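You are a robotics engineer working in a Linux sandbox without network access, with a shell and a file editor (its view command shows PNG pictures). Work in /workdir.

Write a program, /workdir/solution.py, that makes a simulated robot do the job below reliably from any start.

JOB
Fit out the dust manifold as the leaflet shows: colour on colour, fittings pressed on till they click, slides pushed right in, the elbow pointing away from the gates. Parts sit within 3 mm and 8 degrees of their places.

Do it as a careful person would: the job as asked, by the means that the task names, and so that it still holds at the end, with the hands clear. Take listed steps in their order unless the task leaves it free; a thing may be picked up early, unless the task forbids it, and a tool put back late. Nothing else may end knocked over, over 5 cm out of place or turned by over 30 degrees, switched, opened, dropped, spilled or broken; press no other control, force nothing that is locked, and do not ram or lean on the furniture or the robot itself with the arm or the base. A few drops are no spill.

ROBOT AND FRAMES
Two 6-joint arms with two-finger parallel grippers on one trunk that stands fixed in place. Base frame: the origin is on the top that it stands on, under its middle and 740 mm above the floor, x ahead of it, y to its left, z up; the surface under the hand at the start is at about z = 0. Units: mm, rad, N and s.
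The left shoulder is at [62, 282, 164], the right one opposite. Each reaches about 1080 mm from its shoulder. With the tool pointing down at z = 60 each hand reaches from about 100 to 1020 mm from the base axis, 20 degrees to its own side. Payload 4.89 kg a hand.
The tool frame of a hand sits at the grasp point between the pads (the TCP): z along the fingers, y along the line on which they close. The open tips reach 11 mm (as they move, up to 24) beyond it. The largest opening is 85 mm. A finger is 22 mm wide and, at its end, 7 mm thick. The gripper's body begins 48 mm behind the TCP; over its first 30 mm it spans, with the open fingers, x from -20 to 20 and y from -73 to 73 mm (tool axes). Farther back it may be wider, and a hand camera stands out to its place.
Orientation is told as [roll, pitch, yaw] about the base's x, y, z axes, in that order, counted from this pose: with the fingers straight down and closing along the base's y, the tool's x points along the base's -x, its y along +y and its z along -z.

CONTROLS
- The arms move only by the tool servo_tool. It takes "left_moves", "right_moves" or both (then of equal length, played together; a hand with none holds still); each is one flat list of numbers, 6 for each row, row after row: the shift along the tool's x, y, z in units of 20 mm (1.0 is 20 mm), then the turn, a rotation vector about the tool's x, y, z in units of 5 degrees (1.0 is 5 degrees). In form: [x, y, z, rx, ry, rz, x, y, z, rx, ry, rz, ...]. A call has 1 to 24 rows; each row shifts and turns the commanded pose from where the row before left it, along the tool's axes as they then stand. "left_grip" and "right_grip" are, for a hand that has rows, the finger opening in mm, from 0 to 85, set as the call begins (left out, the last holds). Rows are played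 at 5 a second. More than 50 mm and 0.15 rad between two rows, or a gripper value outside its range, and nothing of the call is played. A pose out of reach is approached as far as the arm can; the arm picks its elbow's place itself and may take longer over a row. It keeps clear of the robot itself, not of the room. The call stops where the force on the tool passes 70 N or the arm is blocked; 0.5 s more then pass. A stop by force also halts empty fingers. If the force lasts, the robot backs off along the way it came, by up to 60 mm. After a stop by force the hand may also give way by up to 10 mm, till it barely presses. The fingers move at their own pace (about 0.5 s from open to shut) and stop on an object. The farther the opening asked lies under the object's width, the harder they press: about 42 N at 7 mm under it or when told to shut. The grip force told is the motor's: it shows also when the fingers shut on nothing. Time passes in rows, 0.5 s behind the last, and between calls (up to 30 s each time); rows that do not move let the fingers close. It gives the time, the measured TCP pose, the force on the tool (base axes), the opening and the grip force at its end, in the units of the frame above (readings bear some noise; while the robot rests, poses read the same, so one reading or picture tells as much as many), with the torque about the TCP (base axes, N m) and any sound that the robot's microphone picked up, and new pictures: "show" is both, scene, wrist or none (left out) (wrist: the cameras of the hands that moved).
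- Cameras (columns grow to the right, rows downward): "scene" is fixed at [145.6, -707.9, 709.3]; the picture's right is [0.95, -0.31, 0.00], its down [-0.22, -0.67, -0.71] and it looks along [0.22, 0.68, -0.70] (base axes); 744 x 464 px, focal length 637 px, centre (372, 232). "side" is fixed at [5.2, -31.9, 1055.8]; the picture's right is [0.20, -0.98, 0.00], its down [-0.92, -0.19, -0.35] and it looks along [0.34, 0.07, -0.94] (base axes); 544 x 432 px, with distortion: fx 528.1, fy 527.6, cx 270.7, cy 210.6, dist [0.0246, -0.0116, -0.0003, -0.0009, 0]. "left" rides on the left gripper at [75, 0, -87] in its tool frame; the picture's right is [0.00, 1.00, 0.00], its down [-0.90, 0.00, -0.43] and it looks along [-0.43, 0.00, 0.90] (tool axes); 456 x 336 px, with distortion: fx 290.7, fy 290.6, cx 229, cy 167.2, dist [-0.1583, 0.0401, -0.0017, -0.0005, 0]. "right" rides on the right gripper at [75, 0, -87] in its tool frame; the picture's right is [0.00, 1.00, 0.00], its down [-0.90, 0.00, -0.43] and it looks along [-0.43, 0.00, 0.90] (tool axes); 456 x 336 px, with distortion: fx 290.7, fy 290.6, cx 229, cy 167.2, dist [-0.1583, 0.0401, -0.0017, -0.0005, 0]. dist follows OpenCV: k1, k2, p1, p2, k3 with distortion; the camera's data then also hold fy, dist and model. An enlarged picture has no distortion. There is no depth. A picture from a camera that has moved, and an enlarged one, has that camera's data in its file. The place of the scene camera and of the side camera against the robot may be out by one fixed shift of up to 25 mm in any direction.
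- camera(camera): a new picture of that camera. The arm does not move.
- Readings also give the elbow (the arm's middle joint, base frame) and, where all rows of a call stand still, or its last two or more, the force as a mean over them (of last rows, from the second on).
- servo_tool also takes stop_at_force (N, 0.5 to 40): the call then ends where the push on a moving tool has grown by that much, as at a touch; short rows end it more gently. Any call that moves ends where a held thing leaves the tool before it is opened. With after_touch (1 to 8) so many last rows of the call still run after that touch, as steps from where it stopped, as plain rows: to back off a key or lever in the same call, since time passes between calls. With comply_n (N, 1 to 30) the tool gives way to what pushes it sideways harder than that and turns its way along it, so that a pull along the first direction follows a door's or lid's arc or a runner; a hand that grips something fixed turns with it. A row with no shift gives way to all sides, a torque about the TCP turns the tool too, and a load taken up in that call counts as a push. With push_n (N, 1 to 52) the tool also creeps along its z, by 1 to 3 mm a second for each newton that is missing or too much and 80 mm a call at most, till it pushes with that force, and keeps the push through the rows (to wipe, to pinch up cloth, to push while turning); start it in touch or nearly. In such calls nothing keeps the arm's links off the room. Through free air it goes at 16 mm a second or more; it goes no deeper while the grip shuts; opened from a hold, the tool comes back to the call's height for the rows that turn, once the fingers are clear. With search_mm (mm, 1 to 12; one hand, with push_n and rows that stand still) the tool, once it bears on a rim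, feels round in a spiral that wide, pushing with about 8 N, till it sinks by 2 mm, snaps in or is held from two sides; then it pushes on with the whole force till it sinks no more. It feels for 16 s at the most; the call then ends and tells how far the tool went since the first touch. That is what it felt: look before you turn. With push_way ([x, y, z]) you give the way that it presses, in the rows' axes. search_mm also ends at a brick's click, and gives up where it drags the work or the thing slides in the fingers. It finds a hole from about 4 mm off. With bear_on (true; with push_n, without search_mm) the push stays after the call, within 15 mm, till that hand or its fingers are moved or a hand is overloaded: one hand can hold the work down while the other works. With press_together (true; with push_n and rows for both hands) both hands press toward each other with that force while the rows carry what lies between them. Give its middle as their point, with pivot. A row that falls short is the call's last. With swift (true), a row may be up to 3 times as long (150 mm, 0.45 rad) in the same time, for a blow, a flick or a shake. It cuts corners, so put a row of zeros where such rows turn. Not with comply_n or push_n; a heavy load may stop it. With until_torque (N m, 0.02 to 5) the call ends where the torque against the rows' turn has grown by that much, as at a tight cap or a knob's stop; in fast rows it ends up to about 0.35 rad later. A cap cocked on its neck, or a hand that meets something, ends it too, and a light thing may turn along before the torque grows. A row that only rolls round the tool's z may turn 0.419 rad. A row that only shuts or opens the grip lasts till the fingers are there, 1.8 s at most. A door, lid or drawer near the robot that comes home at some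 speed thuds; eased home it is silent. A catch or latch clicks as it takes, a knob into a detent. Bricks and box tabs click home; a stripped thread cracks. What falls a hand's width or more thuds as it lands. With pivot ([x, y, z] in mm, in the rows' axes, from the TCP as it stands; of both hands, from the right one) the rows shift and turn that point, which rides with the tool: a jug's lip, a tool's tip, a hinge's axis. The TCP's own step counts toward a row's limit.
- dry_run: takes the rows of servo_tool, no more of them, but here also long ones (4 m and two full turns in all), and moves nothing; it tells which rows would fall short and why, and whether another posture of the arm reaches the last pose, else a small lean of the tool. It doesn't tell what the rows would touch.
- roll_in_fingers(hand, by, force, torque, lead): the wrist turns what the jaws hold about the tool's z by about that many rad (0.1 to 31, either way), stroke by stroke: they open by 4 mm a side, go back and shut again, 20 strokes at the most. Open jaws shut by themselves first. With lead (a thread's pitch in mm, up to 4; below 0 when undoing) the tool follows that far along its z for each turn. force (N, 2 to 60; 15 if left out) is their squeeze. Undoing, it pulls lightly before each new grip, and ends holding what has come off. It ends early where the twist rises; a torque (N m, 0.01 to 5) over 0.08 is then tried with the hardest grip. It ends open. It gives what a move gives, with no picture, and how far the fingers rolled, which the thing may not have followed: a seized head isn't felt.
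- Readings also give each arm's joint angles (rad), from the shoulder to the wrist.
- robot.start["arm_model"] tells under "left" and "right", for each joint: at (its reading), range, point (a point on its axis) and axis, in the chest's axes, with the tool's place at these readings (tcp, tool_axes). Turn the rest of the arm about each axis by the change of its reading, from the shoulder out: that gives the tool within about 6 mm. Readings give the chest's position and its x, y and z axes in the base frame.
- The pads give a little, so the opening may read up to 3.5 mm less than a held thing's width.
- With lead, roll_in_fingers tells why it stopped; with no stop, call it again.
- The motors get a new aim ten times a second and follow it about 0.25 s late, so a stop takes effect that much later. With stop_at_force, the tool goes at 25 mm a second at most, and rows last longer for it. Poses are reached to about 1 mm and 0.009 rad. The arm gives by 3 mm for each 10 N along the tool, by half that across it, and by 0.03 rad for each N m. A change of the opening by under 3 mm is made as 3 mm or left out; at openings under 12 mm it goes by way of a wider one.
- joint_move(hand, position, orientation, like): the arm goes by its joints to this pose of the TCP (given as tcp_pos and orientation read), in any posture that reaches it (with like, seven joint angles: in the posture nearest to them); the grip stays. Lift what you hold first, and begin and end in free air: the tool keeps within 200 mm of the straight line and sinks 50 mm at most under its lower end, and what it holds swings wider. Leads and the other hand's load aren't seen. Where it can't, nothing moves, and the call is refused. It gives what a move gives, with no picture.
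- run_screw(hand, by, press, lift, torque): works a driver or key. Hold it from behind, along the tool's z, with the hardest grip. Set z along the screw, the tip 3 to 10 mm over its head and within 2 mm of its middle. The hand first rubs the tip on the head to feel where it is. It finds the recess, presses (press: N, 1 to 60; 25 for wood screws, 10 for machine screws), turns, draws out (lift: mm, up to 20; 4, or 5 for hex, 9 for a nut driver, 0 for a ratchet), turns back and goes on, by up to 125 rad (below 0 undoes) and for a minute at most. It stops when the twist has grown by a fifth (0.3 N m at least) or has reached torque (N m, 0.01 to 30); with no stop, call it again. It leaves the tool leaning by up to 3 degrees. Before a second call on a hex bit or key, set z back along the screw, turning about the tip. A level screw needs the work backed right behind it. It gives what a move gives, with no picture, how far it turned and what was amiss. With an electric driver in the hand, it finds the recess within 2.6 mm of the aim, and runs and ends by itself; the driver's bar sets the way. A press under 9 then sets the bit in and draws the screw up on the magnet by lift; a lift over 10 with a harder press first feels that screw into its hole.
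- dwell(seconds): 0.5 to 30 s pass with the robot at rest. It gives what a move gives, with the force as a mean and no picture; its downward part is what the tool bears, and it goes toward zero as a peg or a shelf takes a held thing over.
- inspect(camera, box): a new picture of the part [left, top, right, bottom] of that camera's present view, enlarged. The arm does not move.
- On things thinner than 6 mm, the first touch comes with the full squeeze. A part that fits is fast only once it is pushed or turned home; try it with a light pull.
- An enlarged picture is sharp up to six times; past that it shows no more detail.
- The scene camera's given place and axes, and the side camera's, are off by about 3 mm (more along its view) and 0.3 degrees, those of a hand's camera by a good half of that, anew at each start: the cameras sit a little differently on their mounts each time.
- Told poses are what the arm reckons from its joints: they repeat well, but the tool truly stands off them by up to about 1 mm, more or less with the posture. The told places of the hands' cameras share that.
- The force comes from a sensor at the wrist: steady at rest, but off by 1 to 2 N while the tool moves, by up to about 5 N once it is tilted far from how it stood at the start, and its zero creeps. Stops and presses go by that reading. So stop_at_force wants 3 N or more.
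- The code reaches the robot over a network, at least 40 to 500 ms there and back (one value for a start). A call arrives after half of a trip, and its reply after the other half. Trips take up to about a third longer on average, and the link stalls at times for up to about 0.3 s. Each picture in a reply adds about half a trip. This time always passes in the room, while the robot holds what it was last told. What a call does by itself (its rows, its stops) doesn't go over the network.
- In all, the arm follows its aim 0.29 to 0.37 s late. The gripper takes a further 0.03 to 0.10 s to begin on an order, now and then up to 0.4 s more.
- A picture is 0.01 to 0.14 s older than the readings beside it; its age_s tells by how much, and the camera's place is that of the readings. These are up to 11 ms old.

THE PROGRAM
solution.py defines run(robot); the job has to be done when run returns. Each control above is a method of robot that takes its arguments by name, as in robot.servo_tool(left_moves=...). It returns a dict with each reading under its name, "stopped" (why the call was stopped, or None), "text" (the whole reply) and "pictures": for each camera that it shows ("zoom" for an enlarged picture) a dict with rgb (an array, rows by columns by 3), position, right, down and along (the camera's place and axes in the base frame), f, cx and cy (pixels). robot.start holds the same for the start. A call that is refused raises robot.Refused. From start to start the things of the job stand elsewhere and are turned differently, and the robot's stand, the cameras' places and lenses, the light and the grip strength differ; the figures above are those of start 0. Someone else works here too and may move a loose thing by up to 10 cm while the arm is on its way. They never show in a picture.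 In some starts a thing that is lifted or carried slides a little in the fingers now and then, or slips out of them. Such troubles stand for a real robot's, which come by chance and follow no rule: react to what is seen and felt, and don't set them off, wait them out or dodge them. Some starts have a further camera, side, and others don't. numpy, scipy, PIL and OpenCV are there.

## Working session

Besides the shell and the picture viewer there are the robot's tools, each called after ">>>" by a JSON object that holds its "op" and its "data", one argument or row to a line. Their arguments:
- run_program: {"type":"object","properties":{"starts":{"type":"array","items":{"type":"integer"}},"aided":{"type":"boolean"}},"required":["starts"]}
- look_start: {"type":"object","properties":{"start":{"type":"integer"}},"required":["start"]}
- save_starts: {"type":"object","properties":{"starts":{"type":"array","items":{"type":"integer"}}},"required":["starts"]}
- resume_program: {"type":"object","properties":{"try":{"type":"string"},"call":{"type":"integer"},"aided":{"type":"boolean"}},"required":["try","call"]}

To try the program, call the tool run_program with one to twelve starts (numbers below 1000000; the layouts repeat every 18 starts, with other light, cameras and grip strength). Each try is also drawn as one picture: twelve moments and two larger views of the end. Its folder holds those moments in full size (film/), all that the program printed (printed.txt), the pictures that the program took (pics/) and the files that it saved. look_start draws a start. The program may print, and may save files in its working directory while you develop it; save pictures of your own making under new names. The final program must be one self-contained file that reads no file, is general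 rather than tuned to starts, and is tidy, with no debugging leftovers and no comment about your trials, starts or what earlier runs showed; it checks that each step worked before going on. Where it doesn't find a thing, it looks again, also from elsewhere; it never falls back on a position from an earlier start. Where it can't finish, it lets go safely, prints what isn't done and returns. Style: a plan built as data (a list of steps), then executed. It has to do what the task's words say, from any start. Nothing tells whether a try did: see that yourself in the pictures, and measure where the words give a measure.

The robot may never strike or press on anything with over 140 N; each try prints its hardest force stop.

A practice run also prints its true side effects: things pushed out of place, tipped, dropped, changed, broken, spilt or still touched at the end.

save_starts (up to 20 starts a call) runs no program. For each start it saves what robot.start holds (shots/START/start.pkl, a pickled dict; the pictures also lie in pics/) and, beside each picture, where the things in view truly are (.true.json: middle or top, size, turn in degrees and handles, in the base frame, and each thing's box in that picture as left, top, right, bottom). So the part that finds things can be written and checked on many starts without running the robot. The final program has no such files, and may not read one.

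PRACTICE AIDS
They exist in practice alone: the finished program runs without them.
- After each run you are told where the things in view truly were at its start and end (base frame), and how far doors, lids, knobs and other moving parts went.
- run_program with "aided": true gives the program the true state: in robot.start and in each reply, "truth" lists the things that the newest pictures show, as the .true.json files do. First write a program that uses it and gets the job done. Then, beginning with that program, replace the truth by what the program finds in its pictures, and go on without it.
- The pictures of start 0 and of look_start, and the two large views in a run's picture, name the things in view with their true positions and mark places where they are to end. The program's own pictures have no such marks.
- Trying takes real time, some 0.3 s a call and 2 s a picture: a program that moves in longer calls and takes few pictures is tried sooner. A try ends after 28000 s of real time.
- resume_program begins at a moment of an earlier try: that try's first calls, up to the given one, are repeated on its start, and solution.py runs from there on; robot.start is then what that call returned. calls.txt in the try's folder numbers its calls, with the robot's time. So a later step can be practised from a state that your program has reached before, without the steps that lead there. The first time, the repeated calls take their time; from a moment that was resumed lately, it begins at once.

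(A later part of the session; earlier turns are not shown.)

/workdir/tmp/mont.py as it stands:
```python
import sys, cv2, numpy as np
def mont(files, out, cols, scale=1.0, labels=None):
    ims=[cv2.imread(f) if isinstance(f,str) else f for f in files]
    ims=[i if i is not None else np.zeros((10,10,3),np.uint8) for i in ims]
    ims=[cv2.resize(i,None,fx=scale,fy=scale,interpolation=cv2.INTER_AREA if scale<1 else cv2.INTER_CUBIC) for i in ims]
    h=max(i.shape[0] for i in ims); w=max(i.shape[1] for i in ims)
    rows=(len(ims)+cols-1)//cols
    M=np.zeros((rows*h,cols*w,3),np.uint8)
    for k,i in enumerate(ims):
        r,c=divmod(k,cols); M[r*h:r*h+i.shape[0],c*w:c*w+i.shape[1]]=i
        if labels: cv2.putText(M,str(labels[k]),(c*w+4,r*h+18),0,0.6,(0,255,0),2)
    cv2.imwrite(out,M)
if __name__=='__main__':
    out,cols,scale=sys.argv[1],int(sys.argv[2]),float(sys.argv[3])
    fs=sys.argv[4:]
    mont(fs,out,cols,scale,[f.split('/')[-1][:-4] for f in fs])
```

```bash
cd /workdir && cat src/70_* src/75_* 
```

```text
# ======================================================================================
# A hand: its moves and its camera
# ======================================================================================

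@dataclass(order=True)
class Option:
    """One of several ways that a hand could take, with the posture that the other arm needs for it."""
    cost: float
    index: int
    hand: "Hand" = field(compare=False)
    poses: np.ndarray = field(compare=False)
    rest: np.ndarray = field(compare=False)


class Hand:
    def __init__(self, world, side):
        start = world.robot.start
        self.world, self.side, self.other = world, side, None
        self.arm = Arm(start["arm_model"][side], np.asarray(start["chest position"]))
        self.load, self.grip, self.idle_force = None, None, np.zeros(3)
        self.read(start)
        self.lens = start["pictures"][side]
        self.camera = inverse(self.pose) @ Picture(self.lens).camera
        self.camera_forward = 0.0   # how far the camera truly sits ahead of its given place
        folded = self.arm.solve(shift((self.arm.origin * [1, 1, 0] + [370, -134, 260]) * self.arm.mirror) @ TOOL_DOWN)[0]
        self.rests = [np.r_[-np.radians(pan), folded[1:]] for pan in (55, 100, 145)]

    def read(self, reply):
        if f"{self.side}_tcp_pos" in reply:
            R = Rotation.from_euler("xyz", reply[f"{self.side}_orientation"]).as_matrix()
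            self.pose = pose(R, reply[f"{self.side}_tcp_pos"]) @ TOOL_DOWN
            self.joints = np.delete(reply[f"{self.side}_joint angles"], 2)
            self.gap, self.force = reply[f"{self.side}_finger_gap"], np.array(reply[f"{self.side}_wrist_force"])
        self.carry_along()

    def carry_along(self):
        if self.load:
            self.load.pose = self.pose @ inverse(self.grip.pose)

    @property
    def has_dropped(self):
        return self.load is not None and self.gap < self.grip.width - 12

    @property
    def held(self):
        return self.load and (self.load.kind, inverse(self.grip.pose))

    def play(self, poses, gap=None, **manner):
        """Go through these tool poses, one in each row. Gives the last reply."""
        steps = [inverse(a) @ b for a, b in zip([self.pose, *poses], poses)]
        rows = [np.r_[step[:3, 3] / 20, np.degrees(rotvec_of(step)) / 5] for step in steps]
        if gap is not None:
            manner[f"{self.side}_grip"] = float(gap)
        for first in range(0, len(rows), 24):
            moves = {f"{self.side}_moves": np.round(rows[first:first + 24], 5).ravel().tolist()}
            reply = self.world.call("servo_tool", **moves, **manner)
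            if self.has_dropped:
                raise Trouble(f"the {self.load.name} slipped out of the fingers")
            if reply["stopped"]:
                break
        return reply

    def follow(self, poses, gap=None):
        """Play poses in free air, and make sure of the arrival."""
        reply = self.play(poses, gap)
        if reply["stopped"] or apart(self.pose, poses[-1])[0] > 6:
            raise Trouble(f"the {self.side} hand did not arrive: {reply['stopped'] or 'it fell short'}")
        self.idle_force = np.clip(self.force, -3, 3)

    def line(self, T, step=40):
        distance, angle = apart(self.pose, T)
        count = int(max(distance / step, angle / 7)) + 1
        return [between(self.pose, T, k / count) for k in range(1, count + 1)]

    def travel(self, posture, gap=None):
        if gap is not None and abs(gap - self.gap) > 2:
            self.set_gap(gap)
        corners = self.world.route(self, posture)
        poses = []
        for a, b in zip(corners, corners[1:]):
            T = self.arm.chain(np.linspace(a, b, 41))[0]
            fastest = np.max([apart(*pair) for pair in zip(T, T[1:])], 0) * 40
            count = int(max(fastest[0] / 46, fastest[1] / 7.8, np.abs(b - a).max() / 0.2)) + 1
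            poses += list(self.arm.chain(np.linspace(a, b, count + 1)[1:])[0])
        self.follow(poses)

    def set_gap(self, gap):
        self.play([self.pose], gap)

    def push(self, way, force, rows=5, **manner):
        """Creep along a direction till the push, over the force felt in free air, is so strong."""
        force = np.clip(force - self.idle_force @ way, 1, 50)
        self.play([self.pose] * rows, push_n=float(force), push_way=(way @ self.pose[:3, :3]).tolist(), **manner)

    def let_go(self):
        """Open the fingers and draw them back."""
        opening, self.load = self.grip.opening, None
        self.set_gap(opening)
        self.follow(self.line(approach(self.pose)[0], 20))

    def options(self, ways, gap, held=None, extra=0.0, without=(), rests=None, least=1.5):
        """The ways (n, k, 4, 4: k tool poses each) that the arm can take, the cheapest first."""
        ways, rests = np.asarray(ways), self.other.rests if rests is None else rests
        Q = self.arm.solve(ways).reshape(len(ways), -1, 6)
        reached = np.flatnonzero(np.all(np.abs(Q - Q[:, :1]) < 1, (1, 2)))
        if not len(reached):
            return []
        Q = Q[reached]
        room = self.world.clearance(self, Q.reshape(-1, 6), gap, held, rests, without=without)
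        room = room.reshape(len(rests), len(Q), -1).min(2)
        costs = (np.linalg.norm((Q[:, 0] - self.joints) * JOINT_LEVERS, axis=1)
                 + 0.5 * np.linalg.norm((np.array(rests) - self.other.joints) * JOINT_LEVERS, axis=1)[:, None]
                 + np.broadcast_to(extra, len(ways))[reached] + 12 * np.maximum(12 - room, 0) ** 2)
        costs[room < least] = np.inf
        return sorted(Option(costs[r, k], index, self, ways[index], rests[r])
                      for k, (index, r) in enumerate(zip(reached, costs.argmin(0))) if np.isfinite(costs[r, k]))

    def begin(self, option, gap=None):
        """Get the other arm out of the way, and go to the first pose of the way."""
        if np.abs(self.other.joints - option.rest).max() > 0.05:
            if self.world.clearance(self.other, option.rest, self.other.gap).min() < FREE_AIR:
                self.travel(self.rests[0])
            self.other.travel(option.rest)
        self.travel(self.arm.solve(option.poses[0])[0], gap)

    def body(self, posture=None):
        """Centres and radii of the balls of the whole arm."""
        T, links = self.arm.chain(self.joints if posture is None else posture)
        centres, radii, _ = self.arm.link_balls(links)
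        gripper = gripper_balls(self.gap)
        tool = placed(T if posture is not None else self.pose[None], gripper)
        return np.vstack([centres[0], tool[0]]), np.concatenate([radii, gripper[:, 3]])

    def look(self, subject=None, point=None, radius=None):
        """A picture of a thing: the whole view, or an enlarged one that reaches so far around a point."""
        if point is None:
            shot = self.world.call("camera", camera=self.side)["pictures"][self.side]
        else:
            lens, seen = self.lens, apply(inverse(self.pose @ self.camera), point)
            matrix = np.array([[lens["f"], 0, lens["cx"]], [0, lens.get("fy", lens["f"]), lens["cy"]], [0, 0, 1.0]])
            pixel = cv2.projectPoints(seen[None], np.zeros(3), np.zeros(3), matrix,
                                      np.array(lens.get("dist", np.zeros(5)), float))[0].ravel()
            size = np.array(lens["rgb"].shape[1::-1])
            half = size / 2 * np.clip(2 * lens["f"] * radius / max(seen[2], 1) / size[1], 1 / 6, 0.98)
            middle = np.clip(pixel, half, size - half)
            box = np.round(np.r_[middle - half, middle + half]).astype(int).tolist()
            shot = self.world.call("inspect", camera=self.side, box=box)["pictures"]["zoom"]
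        picture = Picture(shot, self.camera_forward)
        self.pose = picture.camera @ shift(0, 0, -self.camera_forward) @ inverse(self.camera)   # now that it has settled
        self.carry_along()
        picture.mark_robot(*map(np.concatenate, zip(self.body(), self.other.body())))
        picture.screen_with(self.world.known((subject,)), 0 if point is None else floor_under(point))
        return picture

    def viewpoints(self, point, distance):
        """Tool poses from which the camera has the point in the part of its view above the fingers."""
        sight = apply(self.camera, distance * unit([0, -0.13, 1]))
        return np.array([shift(point) @ turn(Z, yaw) @ turn(Y, pitch) @ turn(X, roll) @ TOOL_DOWN @ shift(-sight)
                         for yaw in range(0, 360, 20) for pitch in (-30, -15, 0, 15) for roll in (-20, 0, 20)])


def floor_under(point):
    """The height up to which things cannot hide this point: over the base, its top lies behind it."""
    return BASE_TOP + 3 if point[2] > BASE_TOP + 5 else 0


def from_side(side):
    """A wish for take_view: to look from this direction."""
    return lambda eyes: 4000 * (1 - eyes @ unit(side))


def take_view(world, point, distance, wish, subject=None, hands=None):
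    """Bring a hand's camera to where it sees the point, and give that hand.

    wish(directions from the point to the eye) gives a further cost for each viewpoint.
    """
    options = []
    for hand in hands or world.hands:
        if not hand.load:
            poses = np.concatenate([hand.viewpoints(point, share * distance) for share in (1, 0.8)])
            eyes = (poses @ hand.camera)[:, :3, 3]
            extra = 4 * (distance - np.linalg.norm(eyes - point, axis=1)) + wish(unit(eyes - point))
            options += hand.options(poses[:, None], hand.gap, extra=extra, least=FREE_AIR)
    for option in sorted(options):
        hand = option.hand
        eye = (option.poses[0] @ hand.camera)[:3, 3]
        sight = point + np.linspace(0.2, 0.8, 12)[:, None] * (eye - point)
        own, other = hand.body(hand.arm.solve(option.poses[0])), hand.other.body(option.rest)
        links = sum(Arm.BALLS[:5])
        centres, radii = np.vstack([own[0][:links], other[0]]), np.concatenate([own[1][:links], other[1]])
        if (min((cdist(sight, centres) - radii).min(), furniture_distance(sight).min()) > 20
                and world.things_distance(sight, (subject,)).min() > 10):
            hand.begin(option)
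            return hand
    raise Trouble("no hand gets a view of the place")


# ======================================================================================
# Finding things
# ======================================================================================

# Places to look at, the likelier ones first; together their views cover the table.
SPOTS = [(300, 0), (330, -330), (330, 280), (120, 250), (450, -400), (170, -280),
         (450, 330), (0, 180), (300, 520), (300, -560), (0, -180)]
FLOORS = (6, 70, 100)   # heights at which parts may rest: on the table, on the base, on fitted parts
SURE = 0.47   # least agreement of a pose with an enlarged picture


def find_leaflet(world):
    """Find the leaflet: the hands must keep off it, and its drawings must not be taken for parts."""
    leaflet = world.things["leaflet"]
    for side in (0, 0.35, -0.35, 0.6, -0.6):
        wanted = unit([-0.6, side, 0.8])
        hand = take_view(world, np.array([540, -20, 90]), 400, lambda eyes: 8000 * (1 - eyes @ wanted), leaflet)
        score, T = search_leaflet(hand.look())
        if score > 0.42 - 0.15 * abs(side):
            leaflet.pose = T
            return
    raise Trouble("could not find the leaflet")


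def turning_side(count):
    """Straight up at first, then a new slant each time."""
    return unit([np.cos(2.2 * count), np.sin(2.2 * count), 2]) if count else Z


def find(world, things):
    """Look till the places of these things are known: first where one was last seen, then all over."""
    def missing():
        return [thing for thing in things if thing.pose is None and not thing.host]

    for sweep in range(4):
        if sweep == 2 and world.base.pose is not None:   # one part may have been taken for another
            for part in world.known([world.base, world.things["leaflet"]] + [hand.load for hand in world.hands]):
                if not part.host:
                    world.lose(part)
        places = [([thing], apply(thing.last_pose, thing.kind.middle)[:2]) for thing in missing()
                  if thing.last_pose is not None]
        for sought, spot in places + [(things, spot) for spot in SPOTS]:
            if set(sought) & set(missing()):
                try:
                    hand = take_view(world, np.array([*spot, 20.0]), 380 - 35 * sweep, from_side(turning_side(sweep)))
                except Trouble:
                    continue
                identify(world, hand, missing())
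        if not missing():
            return
        for thing in missing():
            thing.tumbled = thing.kind is not BASE
    raise Stuck("could not find the " + ", the ".join(thing.name for thing in missing()))


def identify(world, hand, wanted):
    """Search the hand's view for the base and, once that is known, for the wanted parts."""
    wide, base = hand.look(), world.base
    centre = wide.at_height(wide.size * [0.5, 0.45], 20)[:2]
    if base.pose is None:
        find_base(world, wide, centre)
    checked = []
    for part in wanted:
        if part.pose is not None or base.pose is None:
            continue
        kind, matches = part.kind, []
        rotations = orientations(kind, 181, 30) if part.tumbled else orientations(kind, 25 * (kind is CUFF), 100)
        for floor in FLOORS if part.tumbled and part.last_pose is not None else FLOORS[:1]:
            around, reach = (np.r_[centre, floor], 290) if floor < BASE_TOP else (np.r_[base.middle[:2], floor], 190)
            wide.screen_with(world.known(), floor_under(around))
            matches += [(score, floor, T) for score, T in search(wide, part, rotations, around, reach, 4, kind.far_apart)
                        if score > 0.3 and abs(rest_gap(world, part, T)) < 25]
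        for _, floor, T in sorted(matches, key=lambda match: -match[0])[:5]:
            middle = apply(T, kind.middle)
            if part.pose is None and all(np.linalg.norm(middle - other) > 20 for other in checked):
                checked.append(middle)
                check_part(world, hand.look(None, middle, 62), part.colour, np.r_[middle[:2], floor])


def find_base(world, picture, around):
    base = world.base
    for _, T in search(picture, base, orientations(BASE, 0, 1), np.r_[around, 0], 290, 6,
                       lambda A, B: BASE.difference(A, B) > 15):
        if base.last_pose is not None and apart(T, base.last_pose)[1] > 80:
            continue
        world.relocate(base, T)
        picture.screen_with(world.known((base,)))
        T = fit(picture, BASE.shape, T, (10, 7, 5, 3, 2), ON_TABLE)
        colours = world.spigot_colours or spigot_colours(picture, T)
        found = colours and agreement(picture, BASE.shape, T, 2) > SURE
        world.relocate(base, T if found else None)
        if found:
            world.spigot_colours = colours
            return


def calibrate(world, hand):
    """The base stands on the table, so its seeming height tells how far off the camera's given place is."""
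    take_view(world, world.base.middle + 30 * Z, 310, from_side(Z), world.base, [hand])
    picture = hand.look(world.base)
    score, T = refit(picture, world.base, LEVEL)
    if score > SURE:
        hand.camera_forward += np.clip(T[2, 3] / -picture.camera[2, 2], -7, 7)


def check_part(world, picture, colour, around):
    """Tell which part of that colour rests about there, if any, and note its pose."""
    alike = [thing for thing in world.things.values() if thing.colour == colour]
    rivals = {thing.kind: thing for thing in sorted(alike, key=lambda thing: (thing.pose is None, thing.tumbled))}
    score, T, part = max(((*recognise(world, picture, thing, around), thing) for thing in rivals.values()),
                         key=lambda match: match[0])
    if score > SURE and part.pose is None and not part.host:
        part.pose, part.tumbled = T, part.kind is ELBOW or tilt_of(T) > 26
        if part.kind is GATE:
            read_front(world, part, picture)


def refit(picture, thing, freedom=FREE):
    """The pose of a thing that lies about where it is thought to be, as (agreement, pose)."""
    shape, best = thing.kind.shape, (0, thing.pose)
    axes = picture.camera[:3, :3].T if freedom is FREE else (X, Y)
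    nudges = [HERE] + [shift(way * 7 * axis) for axis in axes[:2] for way in (-1, 1)]
    if freedom is FREE:
        nudges += [about(thing.middle, turn(axis, way * 14)) for axis in axes for way in (-1, 1)]
    for nudge, reaches in [(HERE, FINE)] + [(nudge, (4, 3) + FINE) for nudge in nudges]:
        T = fit(picture, shape, nudge @ thing.pose, reaches + (0.5,), freedom)
        best = max(best, (agreement(picture, shape, T), T), key=lambda match: match[0])
        if best[0] > 0.7:
            break
    return best[0], thing.kind.aligned(best[1], thing.pose)


def read_front(world, gate, picture):
    """Turn the gate's frame to its lettered face if that shows. Gives the normals of the blank faces."""
    blank = []
    for T in gate.pose @ GATE.turns:
        face = apply(T, (0, -28, 6.5))
        sight = face + np.linspace(0.05, 0.4, 15)[:, None] * (picture.eye - face)
        ripple = lettering(picture, T)
        if ripple is not None and world.things_distance(sight, (gate,)).min() > 1:
            if ripple > 0.07:
                gate.pose, gate.front_known = T, True
            elif ripple < 0.035:
                blank.append(-T[:3, 1])
    return blank


def look_again(world, hand, part):
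    """Measure a part that lies on the table anew. Gives the picture, or None if the part has gone."""
    picture = hand.look(part, part.middle, part.kind.radius + 16)
    anew = recognise(world, picture, part, np.r_[part.middle[:2], apply(part.pose, part.kind.points)[:, 2].min()])
    near = refit(picture, part)[1]
    score, T = max(anew, (merit(world, picture, part, near), near), key=lambda match: match[0])
    if score < SURE:
        world.lose(part)
        return None
    part.front_known &= part.kind.difference(T, part.pose) < 8
    part.pose = part.kind.aligned(T, part.pose)
    return picture


def find_front(world, gate):
    """Look at the gate's sides till the one with the slot is known."""
    blank = []
    for attempt in range(6):
        unseen = [T for T in gate.pose @ GATE.turns if all(-T[:3, 1] @ normal < 0.7 for normal in blank)]
        if len(unseen) == 1 and not gate.front_known:
            gate.pose, gate.front_known = unseen[0], True
        if gate.front_known:
            return
        normals = np.array([-T[:3, 1] for T in unseen or gate.pose @ GATE.turns])
        weights = world.random.uniform(0.8, 1.2, len(normals)) ** attempt
        hand = take_view(world, gate.middle, 260, lambda eyes: -1500 * np.clip(eyes @ normals.T / 0.1 - 2.7, 0, 1) @ weights, gate)
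        picture = look_again(world, hand, gate)
        if not picture:
            raise Trouble(f"the {gate.name} is not where it was")
        blank += read_front(world, gate, picture)
    raise Trouble(f"could not see the slot of the {gate.name}")
```

```bash
cd /workdir && cat src/80_* src/85_* 
```

```text
# ======================================================================================
# Picking a part up, and passing it from hand to hand
# ======================================================================================

def approach(T):
    """Tool poses from where the hand waits and looks to a grip in pose T."""
    return [T @ shift(0, 0, -back) for back in (65, 40, 20, 0)]


def awkwardness(kind, grip):
    """The cost of a grip that leans, or that turns a slide's blade away from the camera."""
    return 25 * grip.pitch + 900 * (kind is SLIDE and grip.pose[1, 0] < 0)


def can_push(grip):
    """Whether a grip comes from above, and lies close enough to the part's axis to push it home."""
    return tilt_of(grip.pose @ TOOL_DOWN) < 42 and np.hypot(*apply(grip.pose, 16 * Z)[:2]) < 24


def possible_grasps(world, parts, play):
    """All ways in which a hand can lift one of these like parts, as (option, part, grip)."""
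    choices, all_grips = [], [replace(grip, play=play) for grip in parts[0].kind.grips]
    for part, hand, width in itertools.product(parts, world.hands, {grip.width for grip in all_grips}):
        some = [grip for grip in all_grips if grip.width == width]
        ways = [approach(part.pose @ grip.pose) + [shift(0, 0, 70) @ part.pose @ grip.pose] for grip in some]
        extra = [25 * tilt_of(way[0] @ TOOL_DOWN) + 3000 * sum(max(apart(way[3], T)) < 25 for T in world.failed_grips)
                 for way in ways]
        choices += [(option, part, some[option.index]) for option in hand.options(ways, some[0].opening, extra=extra)]
    return choices


def choose_grasp(world, step, parts):
    """How to pick up one of the parts, as (option, part, grip); best so that no hand-over is needed."""
    choices = possible_grasps(world, parts, 13) or possible_grasps(world, parts, 5)
    for option, part, grip in sorted(choices, key=lambda choice: choice[0].cost + awkwardness(step.kind, choice[2])):
        if fitting_options(world, option.hand, step, grip, least=3):
            return option, part, grip
    for option, part, grip in sorted(choices, key=lambda choice: choice[0].cost):
        if plan_meeting(world, option.hand, step, grip):
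            return option, part, grip
    if not choices:
        raise Trouble(f"the fingers cannot get at the {parts[0].name}")
    return min(choices, key=lambda choice: choice[0].cost)


def fetch(world, step):
    """Pick up a part for the step. Gives the hand that holds it."""
    parts = [thing for thing in world.known() if step.takes(thing) and not thing.host]
    parts = [part for part in parts if part.middle[2] > BASE_TOP] or parts   # one that lies on the base is in the way
    if step.kind is GATE:
        find_front(world, parts[0])
    option, part, grip = choose_grasp(world, step, parts)
    for _ in range(3):
        hand = option.hand
        hand.begin(option, grip.opening)
        if not look_again(world, hand, part) or (step.kind is GATE and not part.front_known):
            raise Trouble(f"the {part.name} is not where it was")
        option, part, grip = choose_grasp(world, step, [part])
        if option.hand is hand and np.max(apart(hand.pose, option.poses[0])) < 20:
            take_hold(hand, part, part.pose, grip)
            hand.follow(hand.line(shift(0, 0, 70) @ hand.pose, 20))
            return hand
    raise Trouble(f"could not settle on a grip for the {part.name}")


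def take_hold(hand, part, T, grip):
    """Move in gently on a part in pose T, and grip it."""
    *_, near, _, goal = approach(T @ grip.pose)
    hand.follow(hand.line(near, 20), grip.opening)
    if hand.play(hand.line(goal, 10), stop_at_force=7)["stopped"]:
        if apart(hand.pose, goal)[0] > 8:
            hand.world.failed_grips.append(goal)
            raise Trouble(f"the fingers met something beside the {part.name}")
        hand.play([hand.pose @ shift(0, 0, -1.5)])
    hand.set_gap(0)
    if not -7 < hand.gap - grip.width < 3:
        hand.world.failed_grips.append(goal)
        hand.set_gap(grip.opening)
        raise Trouble(f"the fingers did not close on the {part.name}")
    T = shift(-hand.pose[:3, 1] * (hand.pose[:3, 1] @ (goal[:3, 3] - hand.pose[:3, 3]))) @ T
    hand.load, hand.grip = part, Grip(inverse(T) @ hand.pose, hand.gap, grip.pitch)


def measure_load(hand):
    """Find how the load sits in the fingers now."""
    part = hand.load
    score, T = refit(hand.look(part, part.middle, part.kind.radius + 8), part)
    if score < SURE:
        raise Trouble(f"cannot make out the {part.name} in the fingers")
    hand.grip.pose, part.pose = inverse(T) @ hand.pose, T


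MEETING_POSES = np.array([pose(R, point) for point in ((270, 0, 230), (340, 0, 260))
                          for R in Rotation.random(1500, 0).as_matrix()])


def plan_meeting(world, giver, step, held):
    """Where the other hand can take the part over so that it can fit it: (part's pose, grip) or None."""
    taker, choices = giver.other, []
    theirs = np.vstack([gripper_balls(held.width), gripper_balls(held.opening)])
    for grip in step.kind.grips:
        ours = gripper_balls(grip.opening)
        centres = placed(np.array(approach(grip.pose)), ours)
        room = (cdist(centres.reshape(-1, 3), apply(held.pose, theirs[:, :3])) - theirs[:, 3]).min(1)
        room = np.min(room.reshape(len(centres), -1) - ours[:, 3])
        room = min(room, np.min(step.kind.shape.distance(centres, filled=True) - ours[:, 3]))
        if room > 3 and can_push(grip):
            choices.append((awkwardness(step.kind, grip) - 150 * min(room, 7), grip))
    for _, grip in sorted(choices, key=lambda choice: choice[0])[:12]:
        if not fitting_options(world, taker, step, grip, least=3):
            continue
        hands = (giver, held), (taker, grip)
        Q = [hand.arm.solve(MEETING_POSES[:, None] @ approach(own.pose)).reshape(-1, 4, 6) for hand, own in hands]
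        costs = sum(np.linalg.norm((q - hand.rests[0]) * JOINT_LEVERS, axis=2).max(1) for q, (hand, _) in zip(Q, hands))
        for k in np.argsort(costs)[:min(40, np.isfinite(costs).sum())]:
            rooms = [world.clearance(hand, Q[n][k], own.opening, others=[Q[1 - n][k, -1]], other_gap=hands[1 - n][1].width,
                                     without=(giver.load,))[0] for n, (hand, own) in enumerate(hands)]
            if all(room[0] > FREE_AIR and room.min() > 1 for room in rooms):
                return MEETING_POSES[k], grip
    return None


def hand_over(world, giver, step):
    """Pass the load to the other hand, in a grip with which that can fit it."""
    taker, part = giver.other, giver.load
    meeting = plan_meeting(world, giver, step, giver.grip)
    options = meeting and giver.options([[meeting[0] @ giver.grip.pose]], giver.gap, giver.held)
    if not options:
        raise Trouble(f"no way to pass the {part.name} on")
    grip = meeting[1]
    giver.begin(options[0])
    measure_load(giver)
    taker.travel(taker.arm.solve(approach(part.pose @ grip.pose)[0])[0], grip.opening)
    score, T = refit(taker.look(part, part.middle, part.kind.radius + 16), part)
    if score < SURE:
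        raise Trouble(f"cannot make out the {part.name} in the other hand")
    take_hold(taker, part, T, grip)
    giver.let_go()
    return taker


def put_down(world, hand):
    """Set the load down gently on a free spot of the table."""
    part, grip = hand.load, hand.grip
    level = grip.pose if can_push(grip) else TOOL_DOWN
    level = shift(0, 0, 22 - apply(level @ inverse(grip.pose), part.kind.points)[:, 2].min()) @ level
    spots = [shift(x, y, 0) @ turn(Z, yaw) @ level
             for x in range(220, 480, 60) for y in range(-480, 500, 60) for yaw in range(0, 360, 60)]
    ways = [[shift(0, 0, up) @ T for up in (90, 40, 0)] for T in spots]
    options = hand.options(ways, grip.opening, hand.held, least=FREE_AIR)
    if not options:
        raise Trouble(f"no free spot for the {part.name}")
    hand.begin(options[0])
    hand.follow(hand.line(options[0].poses[1], 20))
    hand.play(hand.line(shift(0, 0, -30) @ options[0].poses[2], 4), stop_at_force=4)
    hand.let_go()
    world.lose(part)


# ======================================================================================
# Fitting a part
# ======================================================================================

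@dataclass
class Step:
    """Fit a part of this kind and colour to a host."""
    name: str
    kind: Kind
    colour: str
    host: str
    seat: np.ndarray     # the part's pose in the host's frame
    part: Thing = None   # the part that has been put there
    done: bool = False

    def takes(self, thing):
        return thing.kind is self.kind and thing.colour == self.colour


LIFT = 88      # over its seat, a part is clear of all that is fitted already
ON_RIM = 8.5   # a part that stops higher than this over its seat has missed the spigot
SIGHT_LINES = {False: [(-33, 0, 192)], True: [(-40, 80, 192), (-40, -80, 192)]}   # past a short or a long load


def fitting_way(kind, goal, grip):
    """Tool poses: over the place, just before it, at it, and drawn back from it."""
    final, before = goal @ grip.pose, -(kind.depth + 5) * goal[:3, :3] @ kind.way
    return [shift(*before[:2], LIFT) @ final, shift(before) @ final, final] + approach(final)[:2]


def fitting_options(world, hand, step, grip, least):
    """The ways in which the hand can fit a part that it holds so. Each begins with a view of the place."""
    seat, ways = world.things[step.host].pose @ step.seat, []
    if not can_push(grip):
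        return []
    for goal in seat @ step.kind.turns[::3] if step.kind.round else [seat]:
        way = fitting_way(step.kind, goal, grip)
        eye = (way[0] @ hand.camera)[:3, 3]
        for line in np.array(SIGHT_LINES[step.kind in (SLIDE, ELBOW)]) @ way[0][:3, :3].T:
            ways.append([shift(seat[:3, 3] - eye - line * (seat[2, 3] - eye[2]) / line[2]) @ way[0]] + way)
    return hand.options(ways, grip.opening, least=least)


def measure_host(world, picture, host):
    """Find the base, or a gate on it, anew; all that is fitted goes along. Tells whether that worked."""
    picture.screen_with(world.known((host,)))
    score, T = refit(picture, host, LEVEL)
    if score > SURE and host is world.base:
        world.relocate(host, T)
    elif score > SURE:
        moved = shift((T - host.pose)[:3, 3]) @ world.base.pose
        host.seat = inverse(moved) @ T
        world.relocate(world.base, moved)
    return score > SURE


def measured_way(world, hand, step):
    """Measure the load, and give the way to its place for how it now sits in the fingers."""
    measure_load(hand)
    goal = step.kind.aligned(world.things[step.host].pose @ step.seat, hand.load.pose)
    way = fitting_way(step.kind, goal, hand.grip)
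    if not (can_push(hand.grip) and hand.options([way], hand.grip.opening, rests=[hand.other.joints], least=-2)):
        raise Trouble(f"the {hand.load.name} has moved in the fingers")
    return way[:3]


def carry_to_place(world, hand, step, option):
    """Bring the load to just before its place. Gives the tool pose at which it will be home."""
    host = world.things[step.host]
    hand.begin(option)
    if not measure_host(world, hand.look() if host is world.base else hand.look(host, host.middle, 50), host):
        world.lose(world.base)
        raise Trouble(f"the {host.name} is not where it was")
    above, before, _ = measured_way(world, hand, step)
    hand.follow(hand.line(above, 30))
    hand.follow(hand.line(shift(0, 0, 8) @ before, 20))
    _, before, final = measured_way(world, hand, step)
    for _ in range(2):
        hand.follow(hand.line(before, 10))
    return final


def press_on(world, hand, final):
    """Set the load on the spigot below it, and press till it clicks or begins to slide in the fingers."""
    start = hand.pose

    def height():
        return hand.pose[2, 3] - final[2, 3]

    hand.push(-Z, 8, rows=11)
    if height() > ON_RIM:
        hand.push(-Z, 10, search_mm=4)
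    if height() > ON_RIM:
        hand.play(hand.line(start, 8))
        raise Trouble(f"the {hand.load.name} does not go on its spigot")
    for force in (16, 22, 28, 34):
        if "snap" not in world.heard and height() > -3:
            hand.push(-Z, force)
    hand.push(-Z, 2, rows=4)


def slide_in(hand, final):
    """Feel the blade into its slot and ease it home. The base is light, so no push may be hard."""
    start, axes = hand.pose, (final @ inverse(hand.grip.pose))[:3, :3]
    way = axes[:, 1]

    def remaining():
        return way @ (final - hand.pose)[:3, 3]

    for side, up in ((0, 0), (0, -1.3), (0, 1.3), (1.4, 0), (-1.4, 0), (0, -2.6), (0, 2.6)):
        aside = shift(axes @ (side, 0, up)) @ start
        if side or up:
            hand.play(hand.line(aside, 5))
        if not hand.play(hand.line(shift(13 * way) @ aside, 2), stop_at_force=3.5)["stopped"]:
            break
    else:
        hand.play(hand.line(start, 5))
        raise Trouble(f"the {hand.load.name} does not enter its slot")
    hand.play(hand.line(shift(way * (remaining() - 3)) @ hand.pose, 4), comply_n=2.5, stop_at_force=6)
    for _ in range(3):
        if remaining() > -2 and (hand.idle_force - hand.force) @ way < 2.5:
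            hand.push(way, 4.5, rows=8)
    hand.push(way, 1, rows=2)
    return max(0, remaining())


def put_in_place(world, step):
    """Fetch a part, fit it and let it go. Gives the hand that did so."""
    hand = next((hand for hand in world.hands if hand.load), None) or fetch(world, step)
    measure_load(hand)
    options = fitting_options(world, hand, step, hand.grip, least=0)
    if not options:
        hand = hand_over(world, hand, step)
        measure_load(hand)
        options = fitting_options(world, hand, step, hand.grip, least=-2)
    if not options:
        raise Trouble(f"the {hand.load.name} cannot be fitted as it is held")
    part, host = hand.load, world.things[step.host]
    final = carry_to_place(world, hand, step, options[0])
    world.heard = ""
    if step.kind is SLIDE:
        part.seat = step.seat @ shift(-slide_in(hand, final) * Y)
        host.proud = "pop" in world.heard
    else:
        press_on(world, hand, final)
        part.seat, part.proud = step.seat, "snap" not in world.heard
    step.part, part.host = part, host
    world.relocate(host, host.pose)
    hand.let_go()
    return hand


def press_home(world, part):
    """Push a part that stands proud the rest of the way, with the finger tips."""
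    kind, gap = part.kind, part.kind.presses[0].width
    way = part.pose[:3, :3] @ kind.way
    ways = [[shift(70 * Z - 15 * way) @ T, shift(-15 * way) @ T, T] for T in (part.pose @ p.pose for p in kind.presses)]
    extra = [40 * press.pitch for press in kind.presses]
    options = [option for hand in world.hands for option in hand.options(ways, gap, extra=extra, without=(part,))]
    if not options:
        raise Trouble(f"the fingers cannot get at the {part.name} to press it home")
    option = min(options)
    hand, (above, before, touch) = option.hand, option.poses
    hand.begin(option, gap)
    hand.follow(hand.line(before, 15))
    world.heard = ""
    hand.play(hand.line(shift(way * (25 + kind.depth * (kind is SLIDE))) @ before, 2), stop_at_force=5)
    for force in (5,) if kind is SLIDE else (15, 25, 35, 45):
        if "snap" not in world.heard:
            hand.push(way, force)
    hand.push(way, 1, rows=4)
    short_by = way @ (touch - hand.pose)[:3, 3]
    hand.follow(hand.line(before, 10) + [between(before, above, share) for share in (0.3, 0.65, 1)])
    part.proud = False
    if kind is not SLIDE and "snap" not in world.heard and short_by > 2.5:
        world.lose(part)
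        raise Trouble(f"the {part.name} does not click home")
    return hand


def sits_in_place(world, step, hand):
    """Whether the hand's camera shows the step's part in its place. Notes how far a slide stands out."""
    part, host, slide = step.part, step.part.host, step.kind is SLIDE
    picture = hand.look(part, apply(host.pose @ step.seat, step.kind.middle), 70 if slide else 62)
    if slide and not measure_host(world, picture, host):
        return False
    picture.screen_with(world.known((part,)))
    home = host.pose @ step.seat
    if slide:
        part.pose = max((home @ shift(-out * Y) for out in range(0, 50, 2)),
                        key=lambda T: agreement(picture, SLIDE.shape, T, 1.2))
    score, T = refit(picture, part, ON_TABLE if slide else LEVEL)
    distance, angle = apart(part.pose, T)
    found = score > 0.4 and distance < 9 and angle < 7
    if found and slide:
        out = -(inverse(home) @ T)[1, 3]
        part.seat, part.proud = step.seat @ shift(-out * Y), out > 1.5
    world.relocate(host, host.pose)
    return found


def check_place(world, step, hand):
    """See that the step's part sits in its place, looking from elsewhere too before taking it for gone."""
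    base_seen = False
    for view in range(4):
        if view or not hand:
            hand = take_view(world, step.part.middle, 230, from_side(turning_side(view) + Z), step.part)
        if view:
            base_seen |= measure_host(world, hand.look(), world.base)
        if sits_in_place(world, step, hand):
            return
    gone = step.part if base_seen else world.base
    world.lose(gone)
    raise Trouble(f"the {gone.name} is not in its place")
```

```bash
cd /workdir && cat src/90_*; cat dev/log.py; cat dev/vt.py; cat dev/k1.py; cat dev/show.sh
```

```text
# ======================================================================================
# The job
# ======================================================================================

def all_things():
    things = [Thing("base", BASE, "any"), Thing("leaflet", LEAFLET, "any")]
    things += [Thing(f"{colour} gate", GATE, colour) for colour in COLOURS]
    things += [Thing(f"{colour} cuff", CUFF, colour) for colour in COLOURS]
    things += [Thing("elbow", ELBOW, "grey", tumbled=True)]
    things += [Thing(f"slide {k}", SLIDE, "grey") for k in (1, 2, 3)]
    return things + [Thing(f"cap {k}", CAP, "grey") for k in (1, 2)]


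def make_plan(colours):
    """The leaflet's steps, for the colours of the front spigots from left to right."""
    left, middle, right = (shift(x, BACK_ROW, BASE_TOP) for x in SPIGOT_X)
    plan = [Step("left cap", CAP, "grey", "base", left),
            Step("right cap", CAP, "grey", "base", right),
            Step("elbow", ELBOW, "grey", "base", middle)]
    plan += [Step(f"{colour} gate", GATE, colour, "base", shift(x, FRONT_ROW, BASE_TOP))
             for colour, x in zip(colours, SPIGOT_X)]
    plan += [Step(f"{colour} gate's slide", SLIDE, "grey", f"{colour} gate", shift(0, -29.7, 16.3)) for colour in colours]
    plan += [Step(f"{colour} cuff", CUFF, colour, f"{colour} gate", shift(0, 0, 27)) for colour in colours]
    return plan


def draw_back(world):
    """Bring both hands under the shelf's height, then back from the wall."""
    for hand in world.hands:
        x, _, z = hand.pose[:3, 3]
        low = shift(0, 0, min(0, 288 - z)) @ hand.pose
        for goal in (low, shift(min(0, 400 - x), 0, 0) @ low):
            if apart(hand.pose, goal)[0] > 2:
                hand.follow(hand.line(goal))


def survey(world):
    """Find everything, and check the cameras against the base."""
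    if world.things["leaflet"].pose is None:
        draw_back(world)
        find_leaflet(world)
    find(world, [world.base])
    for hand in world.hands:
        calibrate(world, hand)
    find(world, world.things.values())


def carry_out(world, step):
    """Do what is left to do of a step, and make sure that its part is home."""
    step.done, host = False, world.things[step.host]
    if step.part and step.part.host is not host:
        step.part = None
    find(world, world.things.values())
    hand = None if step.part else put_in_place(world, step)
    for _ in range(3):
        check_place(world, step, hand)
        proud = [thing for thing in (host, step.part) if thing.proud]
        if not proud:
            step.done = True
            return
        hand = press_home(world, proud[0])
    raise Trouble(f"the {step.part.name} does not go home")


def stand_down(world):
    """Set down what is still held, and take both arms away from the work."""
    for hand in world.hands:
        if hand.load:
            put_down(world, hand)
    for hand in sorted(world.hands, key=lambda hand: np.abs(hand.joints - hand.rests).max(1).min(), reverse=True):
        hand.travel(hand.rests[0])


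def recover(world, start_afresh):
    """After trouble: note what has been dropped, get the hands clear, and maybe set a load down."""
    world.call("dwell", seconds=1.5)
    for hand in world.hands:
        if hand.has_dropped:
            part, hand.load = hand.load, None
            world.lose(part)
    for hand in sorted(world.hands, key=lambda hand: hand.load is not None):
        if hand.pose[2, 3] < 170 or world.clearance(hand, hand.joints, hand.gap, hand.held).min() < FREE_AIR:
            goal = shift(60 * (Z if hand.load else -hand.pose[:3, 2])) @ hand.pose
            if hand.options([[goal]], hand.gap, hand.held, rests=[hand.other.joints], least=0):
                hand.play(hand.line(goal, 12), stop_at_force=15)
        if hand.load and start_afresh:
            put_down(world, hand)


def persist(world, name, action, *arguments):
    """Do something, trying again when it goes wrong."""
    for tries in range(9):
        try:
            if tries:
                recover(world, start_afresh=tries % 2 == 0)
            return action(world, *arguments)
        except Trouble as trouble:
            print(f"{name}: {trouble}")
    raise Stuck(f"gave up on the {name}")


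def run(robot):
    world, plan = World(robot, all_things()), []
    try:
        persist(world, "survey", survey)
        plan = make_plan(world.spigot_colours)
        for step in plan + plan:   # the second round sees that all is still in place
            persist(world, step.name, carry_out, step)
    except Stuck as stuck:
        left = [step.name for step in plan if not step.done] if plan else ["all of the job"]
        print(f"Stopped, {stuck}. Not done: {', '.join(left)}.")
    try:
        persist(world, "way to the rest", stand_down)
    except Stuck as stuck:
        print(f"Stopped, {stuck}.")


# ---------------- dev logging wrapper ----------------
import sys, traceback, time, re, pickle
_run = run
class Spy:
    def __init__(s, robot):
        s.robot, s.start, s.Refused, s.n, s.pics, s.truth = robot, robot.start, robot.Refused, 0, 0, {}
    def __getattr__(s, name):
        def call(**k):
            s.n += 1
            if s.n > 900: raise RuntimeError('call budget')
            try: r = getattr(s.robot, name)(**k)
            except s.Refused as e:
                print(f"   #{s.n} {name} REFUSED {e}"); raise
            if 'truth' in r: s.last_truth = r['truth']
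            if name in ('camera', 'inspect'):
                s.pics += 1; print(f"   #{s.n} pic{s.pics} {name} {k} {r.get(k['camera']+'_tcp_pos','')}"); return r
            h = 'left' if 'left_moves' in k or k.get('hand') == 'left' else 'right'
            a = {x: (len(v) // 6 if 'moves' in x else np.round(v, 2).tolist()) for x, v in k.items()}
            notes = [l[:230] for l in r['text'].split('\n') if not re.match(r'(t|left_\w+|right_\w+|left_joint angles|right_joint angles|chest \w+):', l) and 'joints allow' not in l and 'mean force' not in l and l.strip()]
            print(f"   #{s.n} t{r['t']} {a} -> {r[h+'_tcp_pos']} {r[h+'_orientation']} F{r[h+'_wrist_force']} gap {r[h+'_finger_gap']} {notes or ''}".replace("'", ""))
            return r
        return call
np.set_printoptions(suppress=True)
def desc(T): return f"{T[:3,3].round(1)} yaw {heading(T[:3,0]):.1f} tilt {tilt_of(T):.1f}"
def traced(f, show):
    def g(*a, **k):
        t = time.process_time(); r = f(*a, **k); m = show(r, *a, **k)
        if m: print(f" > {f.__name__}: {m} ({time.process_time()-t:.1f}s)")
        return r
    return g
refit = traced(refit, lambda r, p, t, *a, **k: f"{t.name} {r[0]:.2f} {desc(r[1])} moved {(r[1]-t.pose)[:3,3].round(1)} {apart(r[1],t.pose)[1]:.1f}deg")
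recognise = traced(recognise, lambda r, w, p, t, *a: f"{t.name} {r[0]:.2f} {desc(r[1]) if r[1] is not None else ''}")
choose_grasp = traced(choose_grasp, lambda r, *a: f"{r[1].name} {r[0].hand.side} pitch {r[2].pitch:.0f} w {r[2].width} cost {r[0].cost:.0f} {desc(r[2].pose)}")
plan_meeting = traced(plan_meeting, lambda r, *a: f"{desc(r[0])} pitch {r[1].pitch:.0f}" if r else 'none')
calibrate = traced(calibrate, lambda r, w, h: f"{h.side} {h.camera_forward:.1f}")
check_place = traced(check_place, lambda r, w, s, h: f"{s.part.name} proud {s.part.proud} {(s.part.seat-s.seat)[:3,3].round(1)}")
press_home = traced(press_home, lambda r, w, p: p.name)
_co = carry_out
def carry_out(world, step, *a):
    print("== STEP", step.name); sys.stdout.flush()
    pickle.dump({n: (t.pose, t.host and t.host.name, t.seat, t.front_known) for n, t in world.things.items()} | {'colours': world.spigot_colours, 'forward': [h.camera_forward for h in world.hands]}, open(f'state_{world.robot.n}.pkl', 'wb'))
    return _co(world, step, *a)
def run(robot):
    out = sys.stdout; sys.stdout = open('log.txt', 'w', buffering=1)
    try: _run(Spy(robot))
    except Exception: traceback.print_exc(file=sys.stdout)
    sys.stdout.flush()
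    lines = [l for l in open('log.txt') if not l.startswith((' ', '=='))]
    print(''.join(l[:90].rstrip() + '\n' for l in lines)[-400:], file=out)
import json,glob,sys,os,pickle,time
exec(''.join(open(f).read() for f in sorted(glob.glob('/workdir/src/*.py'))))
def load(f):
    f=f.replace('.png','').replace('.json','')
    c=json.load(open(f+'.json')); c['rgb']=cv2.imread(f+'.png')[...,::-1]
    return Picture(c)
def dataset():
    out={}
    for f in sorted(glob.glob('/workdir/runs/00[89]_*/data.pkl')):
        out[int(f.split('start')[1].split('/')[0])]=pickle.load(open(f,'rb'))
    return dict(sorted(out.items()))
def pic(e):
    p=Picture(e['shot']); p.mark_robot(*e['body']); return p
def draw(pic,items,s=2,col=(0,255,0)):
    im=cv2.resize(np.clip(pic.rgb[...,::-1],0,255).astype(np.uint8),None,fx=s,fy=s,interpolation=cv2.INTER_CUBIC)
    for shape,T in items:
        l,t=pic.outline(shape,T)
        for u in pic.project(apply(T,l))[0]:
            u=((u+.5)*s-.5); cv2.circle(im,(int(u[0]*16),int(u[1]*16)),int(12*min(s,1.5)),col,-1,cv2.LINE_AA,4)
    return im
sys.path.insert(0,'/workdir/tmp')
from mont import mont
def desc(T): return f"at {T[:3,3].round(1)} yaw {heading(T[:3,0]):.1f} tilt {angle_between(T[:3,2],Z):.1f}"
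def rect(pic,T,xr,yr,s=4,grid=10):
    xs=np.arange(xr[0],xr[1],1/s)+.5/s; ys=np.arange(yr[1],yr[0],-1/s)-.5/s
    G=np.stack([*np.meshgrid(xs,ys),np.zeros((len(ys),len(xs)))],-1)
    im=np.ascontiguousarray(np.clip(sample(pic.rgb,pic.project(apply(T,G))[0]),0,255)[...,::-1].astype(np.uint8))
    for x in range(int(np.ceil(xr[0]/grid))*grid,xr[1],grid):
        for y in range(int(np.ceil(yr[0]/grid))*grid,yr[1],grid):
            cv2.circle(im,(int((x-xr[0])*s),int((yr[1]-y)*s)),2 if x==0 or y==0 else 1,(0,255,0),-1)
    return im
import re
def logged(run):
    """yield (picture file, line index, lines) for each picture of a logged run"""
    files=[f for f in sorted(glob.glob(f'/workdir/runs/{run}/pics/*.png'),key=lambda f:int(os.path.basename(f).split('_')[0])) if '/000_' not in f]
    L=open(f'/workdir/runs/{run}/log.txt').read().split('\n'); out=[]
    for i,l in enumerate(L):
        m=re.search(r' pic(\d+) ',l)
        if m: out.append((files[int(m[1])-1],i,L))
    return out
def parse(l):
    m=re.search(r': (.*?) (-?\d\.\d\d) \[(.*?)\] yaw (\S+) tilt (\S+)',l)
    return m[1],float(m[2]),shift(*map(float,m[3].split()))@turn(Z,float(m[4]))
def restore(run,n,layout=0):
    """World as it was at state_n.pkl, on a kinematic fake robot"""
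    from fake import Fake
    st=pickle.load(open(f'/workdir/runs/{run}/state_{n}.pkl','rb'))
    w=World(Fake(layout),all_things()); w.spigot_colours=st['colours']
    for name,t in w.things.items():
        t.pose,h,t.seat,t.front_known=st[name]; t.host=h and w.things[h]
    for h in w.hands: h.joints=h.rests[0].copy(); h.pose=h.arm.chain(h.joints)[0][0]
    return w,make_plan(w.spigot_colours)
import sys; sys.path.insert(0,'dev')
from vt import *
np.set_printoptions(suppress=True,precision=1,linewidth=200)
def why(world,hand,Q,gap,held=None,rest=None,without=()):
    """print the closest pairs"""
    arm, gripper = hand.arm, gripper_balls(gap); T, links = arm.chain(Q); tool = placed(T, gripper)
    centres, radii, link = arm.link_balls(links)
    centres, radii = np.concatenate([centres, tool], 1)[0], np.concatenate([radii, gripper[:, 3]]); link = np.concatenate([link, np.full(len(gripper), 8)])
    allowance = np.where(link < 8, 12, np.where(radii > 15, 4, 0)); mv=link>1; out={}
    def add(n,d,m): k=np.argmin(np.where(m,d,1e9)); out[n]=(round(d[k],1),int(link[k]),round(radii[k]))
    add('things',world.things_distance(centres,without)-radii-allowance,mv); add('furn',furniture_distance(centres)-radii-10,mv)
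    for own, first, margin in ((0, 5, 32), (1, 5, 30), (2, 5, 30), (4, 8, 22), (5, 8, 0)):
        add(f'own{own}',rod_distance(centres,*links[0,own],arm.RADII[own])-radii-margin,link>=first)
    To,lo=hand.other.arm.chain(hand.other.joints if rest is None else rest)
    for j in range(8): add(f'oth{j}',rod_distance(centres,*lo[0,j],arm.RADII[j])-radii-22,link>=0)
    b=gripper_balls(hand.other.gap); add('othgrip',(cdist(centres,placed(To,b)[0])-b[:,3]).min(1)-radii-2,link>=0)
    return sorted(out.items(),key=lambda x:x[1][0])[:2]
if __name__=='__main__':
    w,plan=restore('017_start25',247); step=plan[8]; seat=w.things[step.host].pose@step.seat; print(step.name,desc(seat))
    for hand in w.hands:
        for grip in SLIDE.grips:
            if not can_push(grip): continue
            way=fitting_way(SLIDE,seat,grip); Q=hand.arm.solve(way)
            print(hand.side,round(grip.pitch),desc(grip.pose))
            for T,q in list(zip(way,Q))[:3]: print('    ',T[:3,3],'nan' if np.isnan(q).any() else why(w,hand,q,grip.opening,rest=hand.other.rests[2]))
    # start 20
    w,plan=restore('017_start20',422)
    P=lambda p,o:pose(Rotation.from_euler('xyz',o).as_matrix(),p)@TOOL_DOWN
    w.right.joints=w.right.arm.solve(P([220.7, 94.8, 239.9],[0.001, 0.262, 2.093]))[0]; w.right.gap=57.7
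    q=w.left.arm.solve(P([361.7, 679.3, 235.8],[-0.082, 0.096, 1.089]))[0]; print(q,w.left.rests[0],why(w,w.left,q,41),why(w,w.left,w.left.rests[0],41))
#!/bin/bash
# show.sh RUN PATTERN BEFORE AFTER [N]
grep -n -m${5:-1} "$2" -B$3 -A$4 runs/$1/log.txt | grep -v "plan_meeting: none" | sed -E 's/push_way: \[[^]]*\]//; s/^[0-9]+[-:] *//; s/_moves//; s/ \([0-9.]+s\)//; s/; the commanded pose.*//; s/\{.camera.: .(left|right).(, .box.*)?\}/\1/; s/the force on the tool changed by as much as was asked/touch/; s/  +/ /g' | cut -c1-${W:-210}
```

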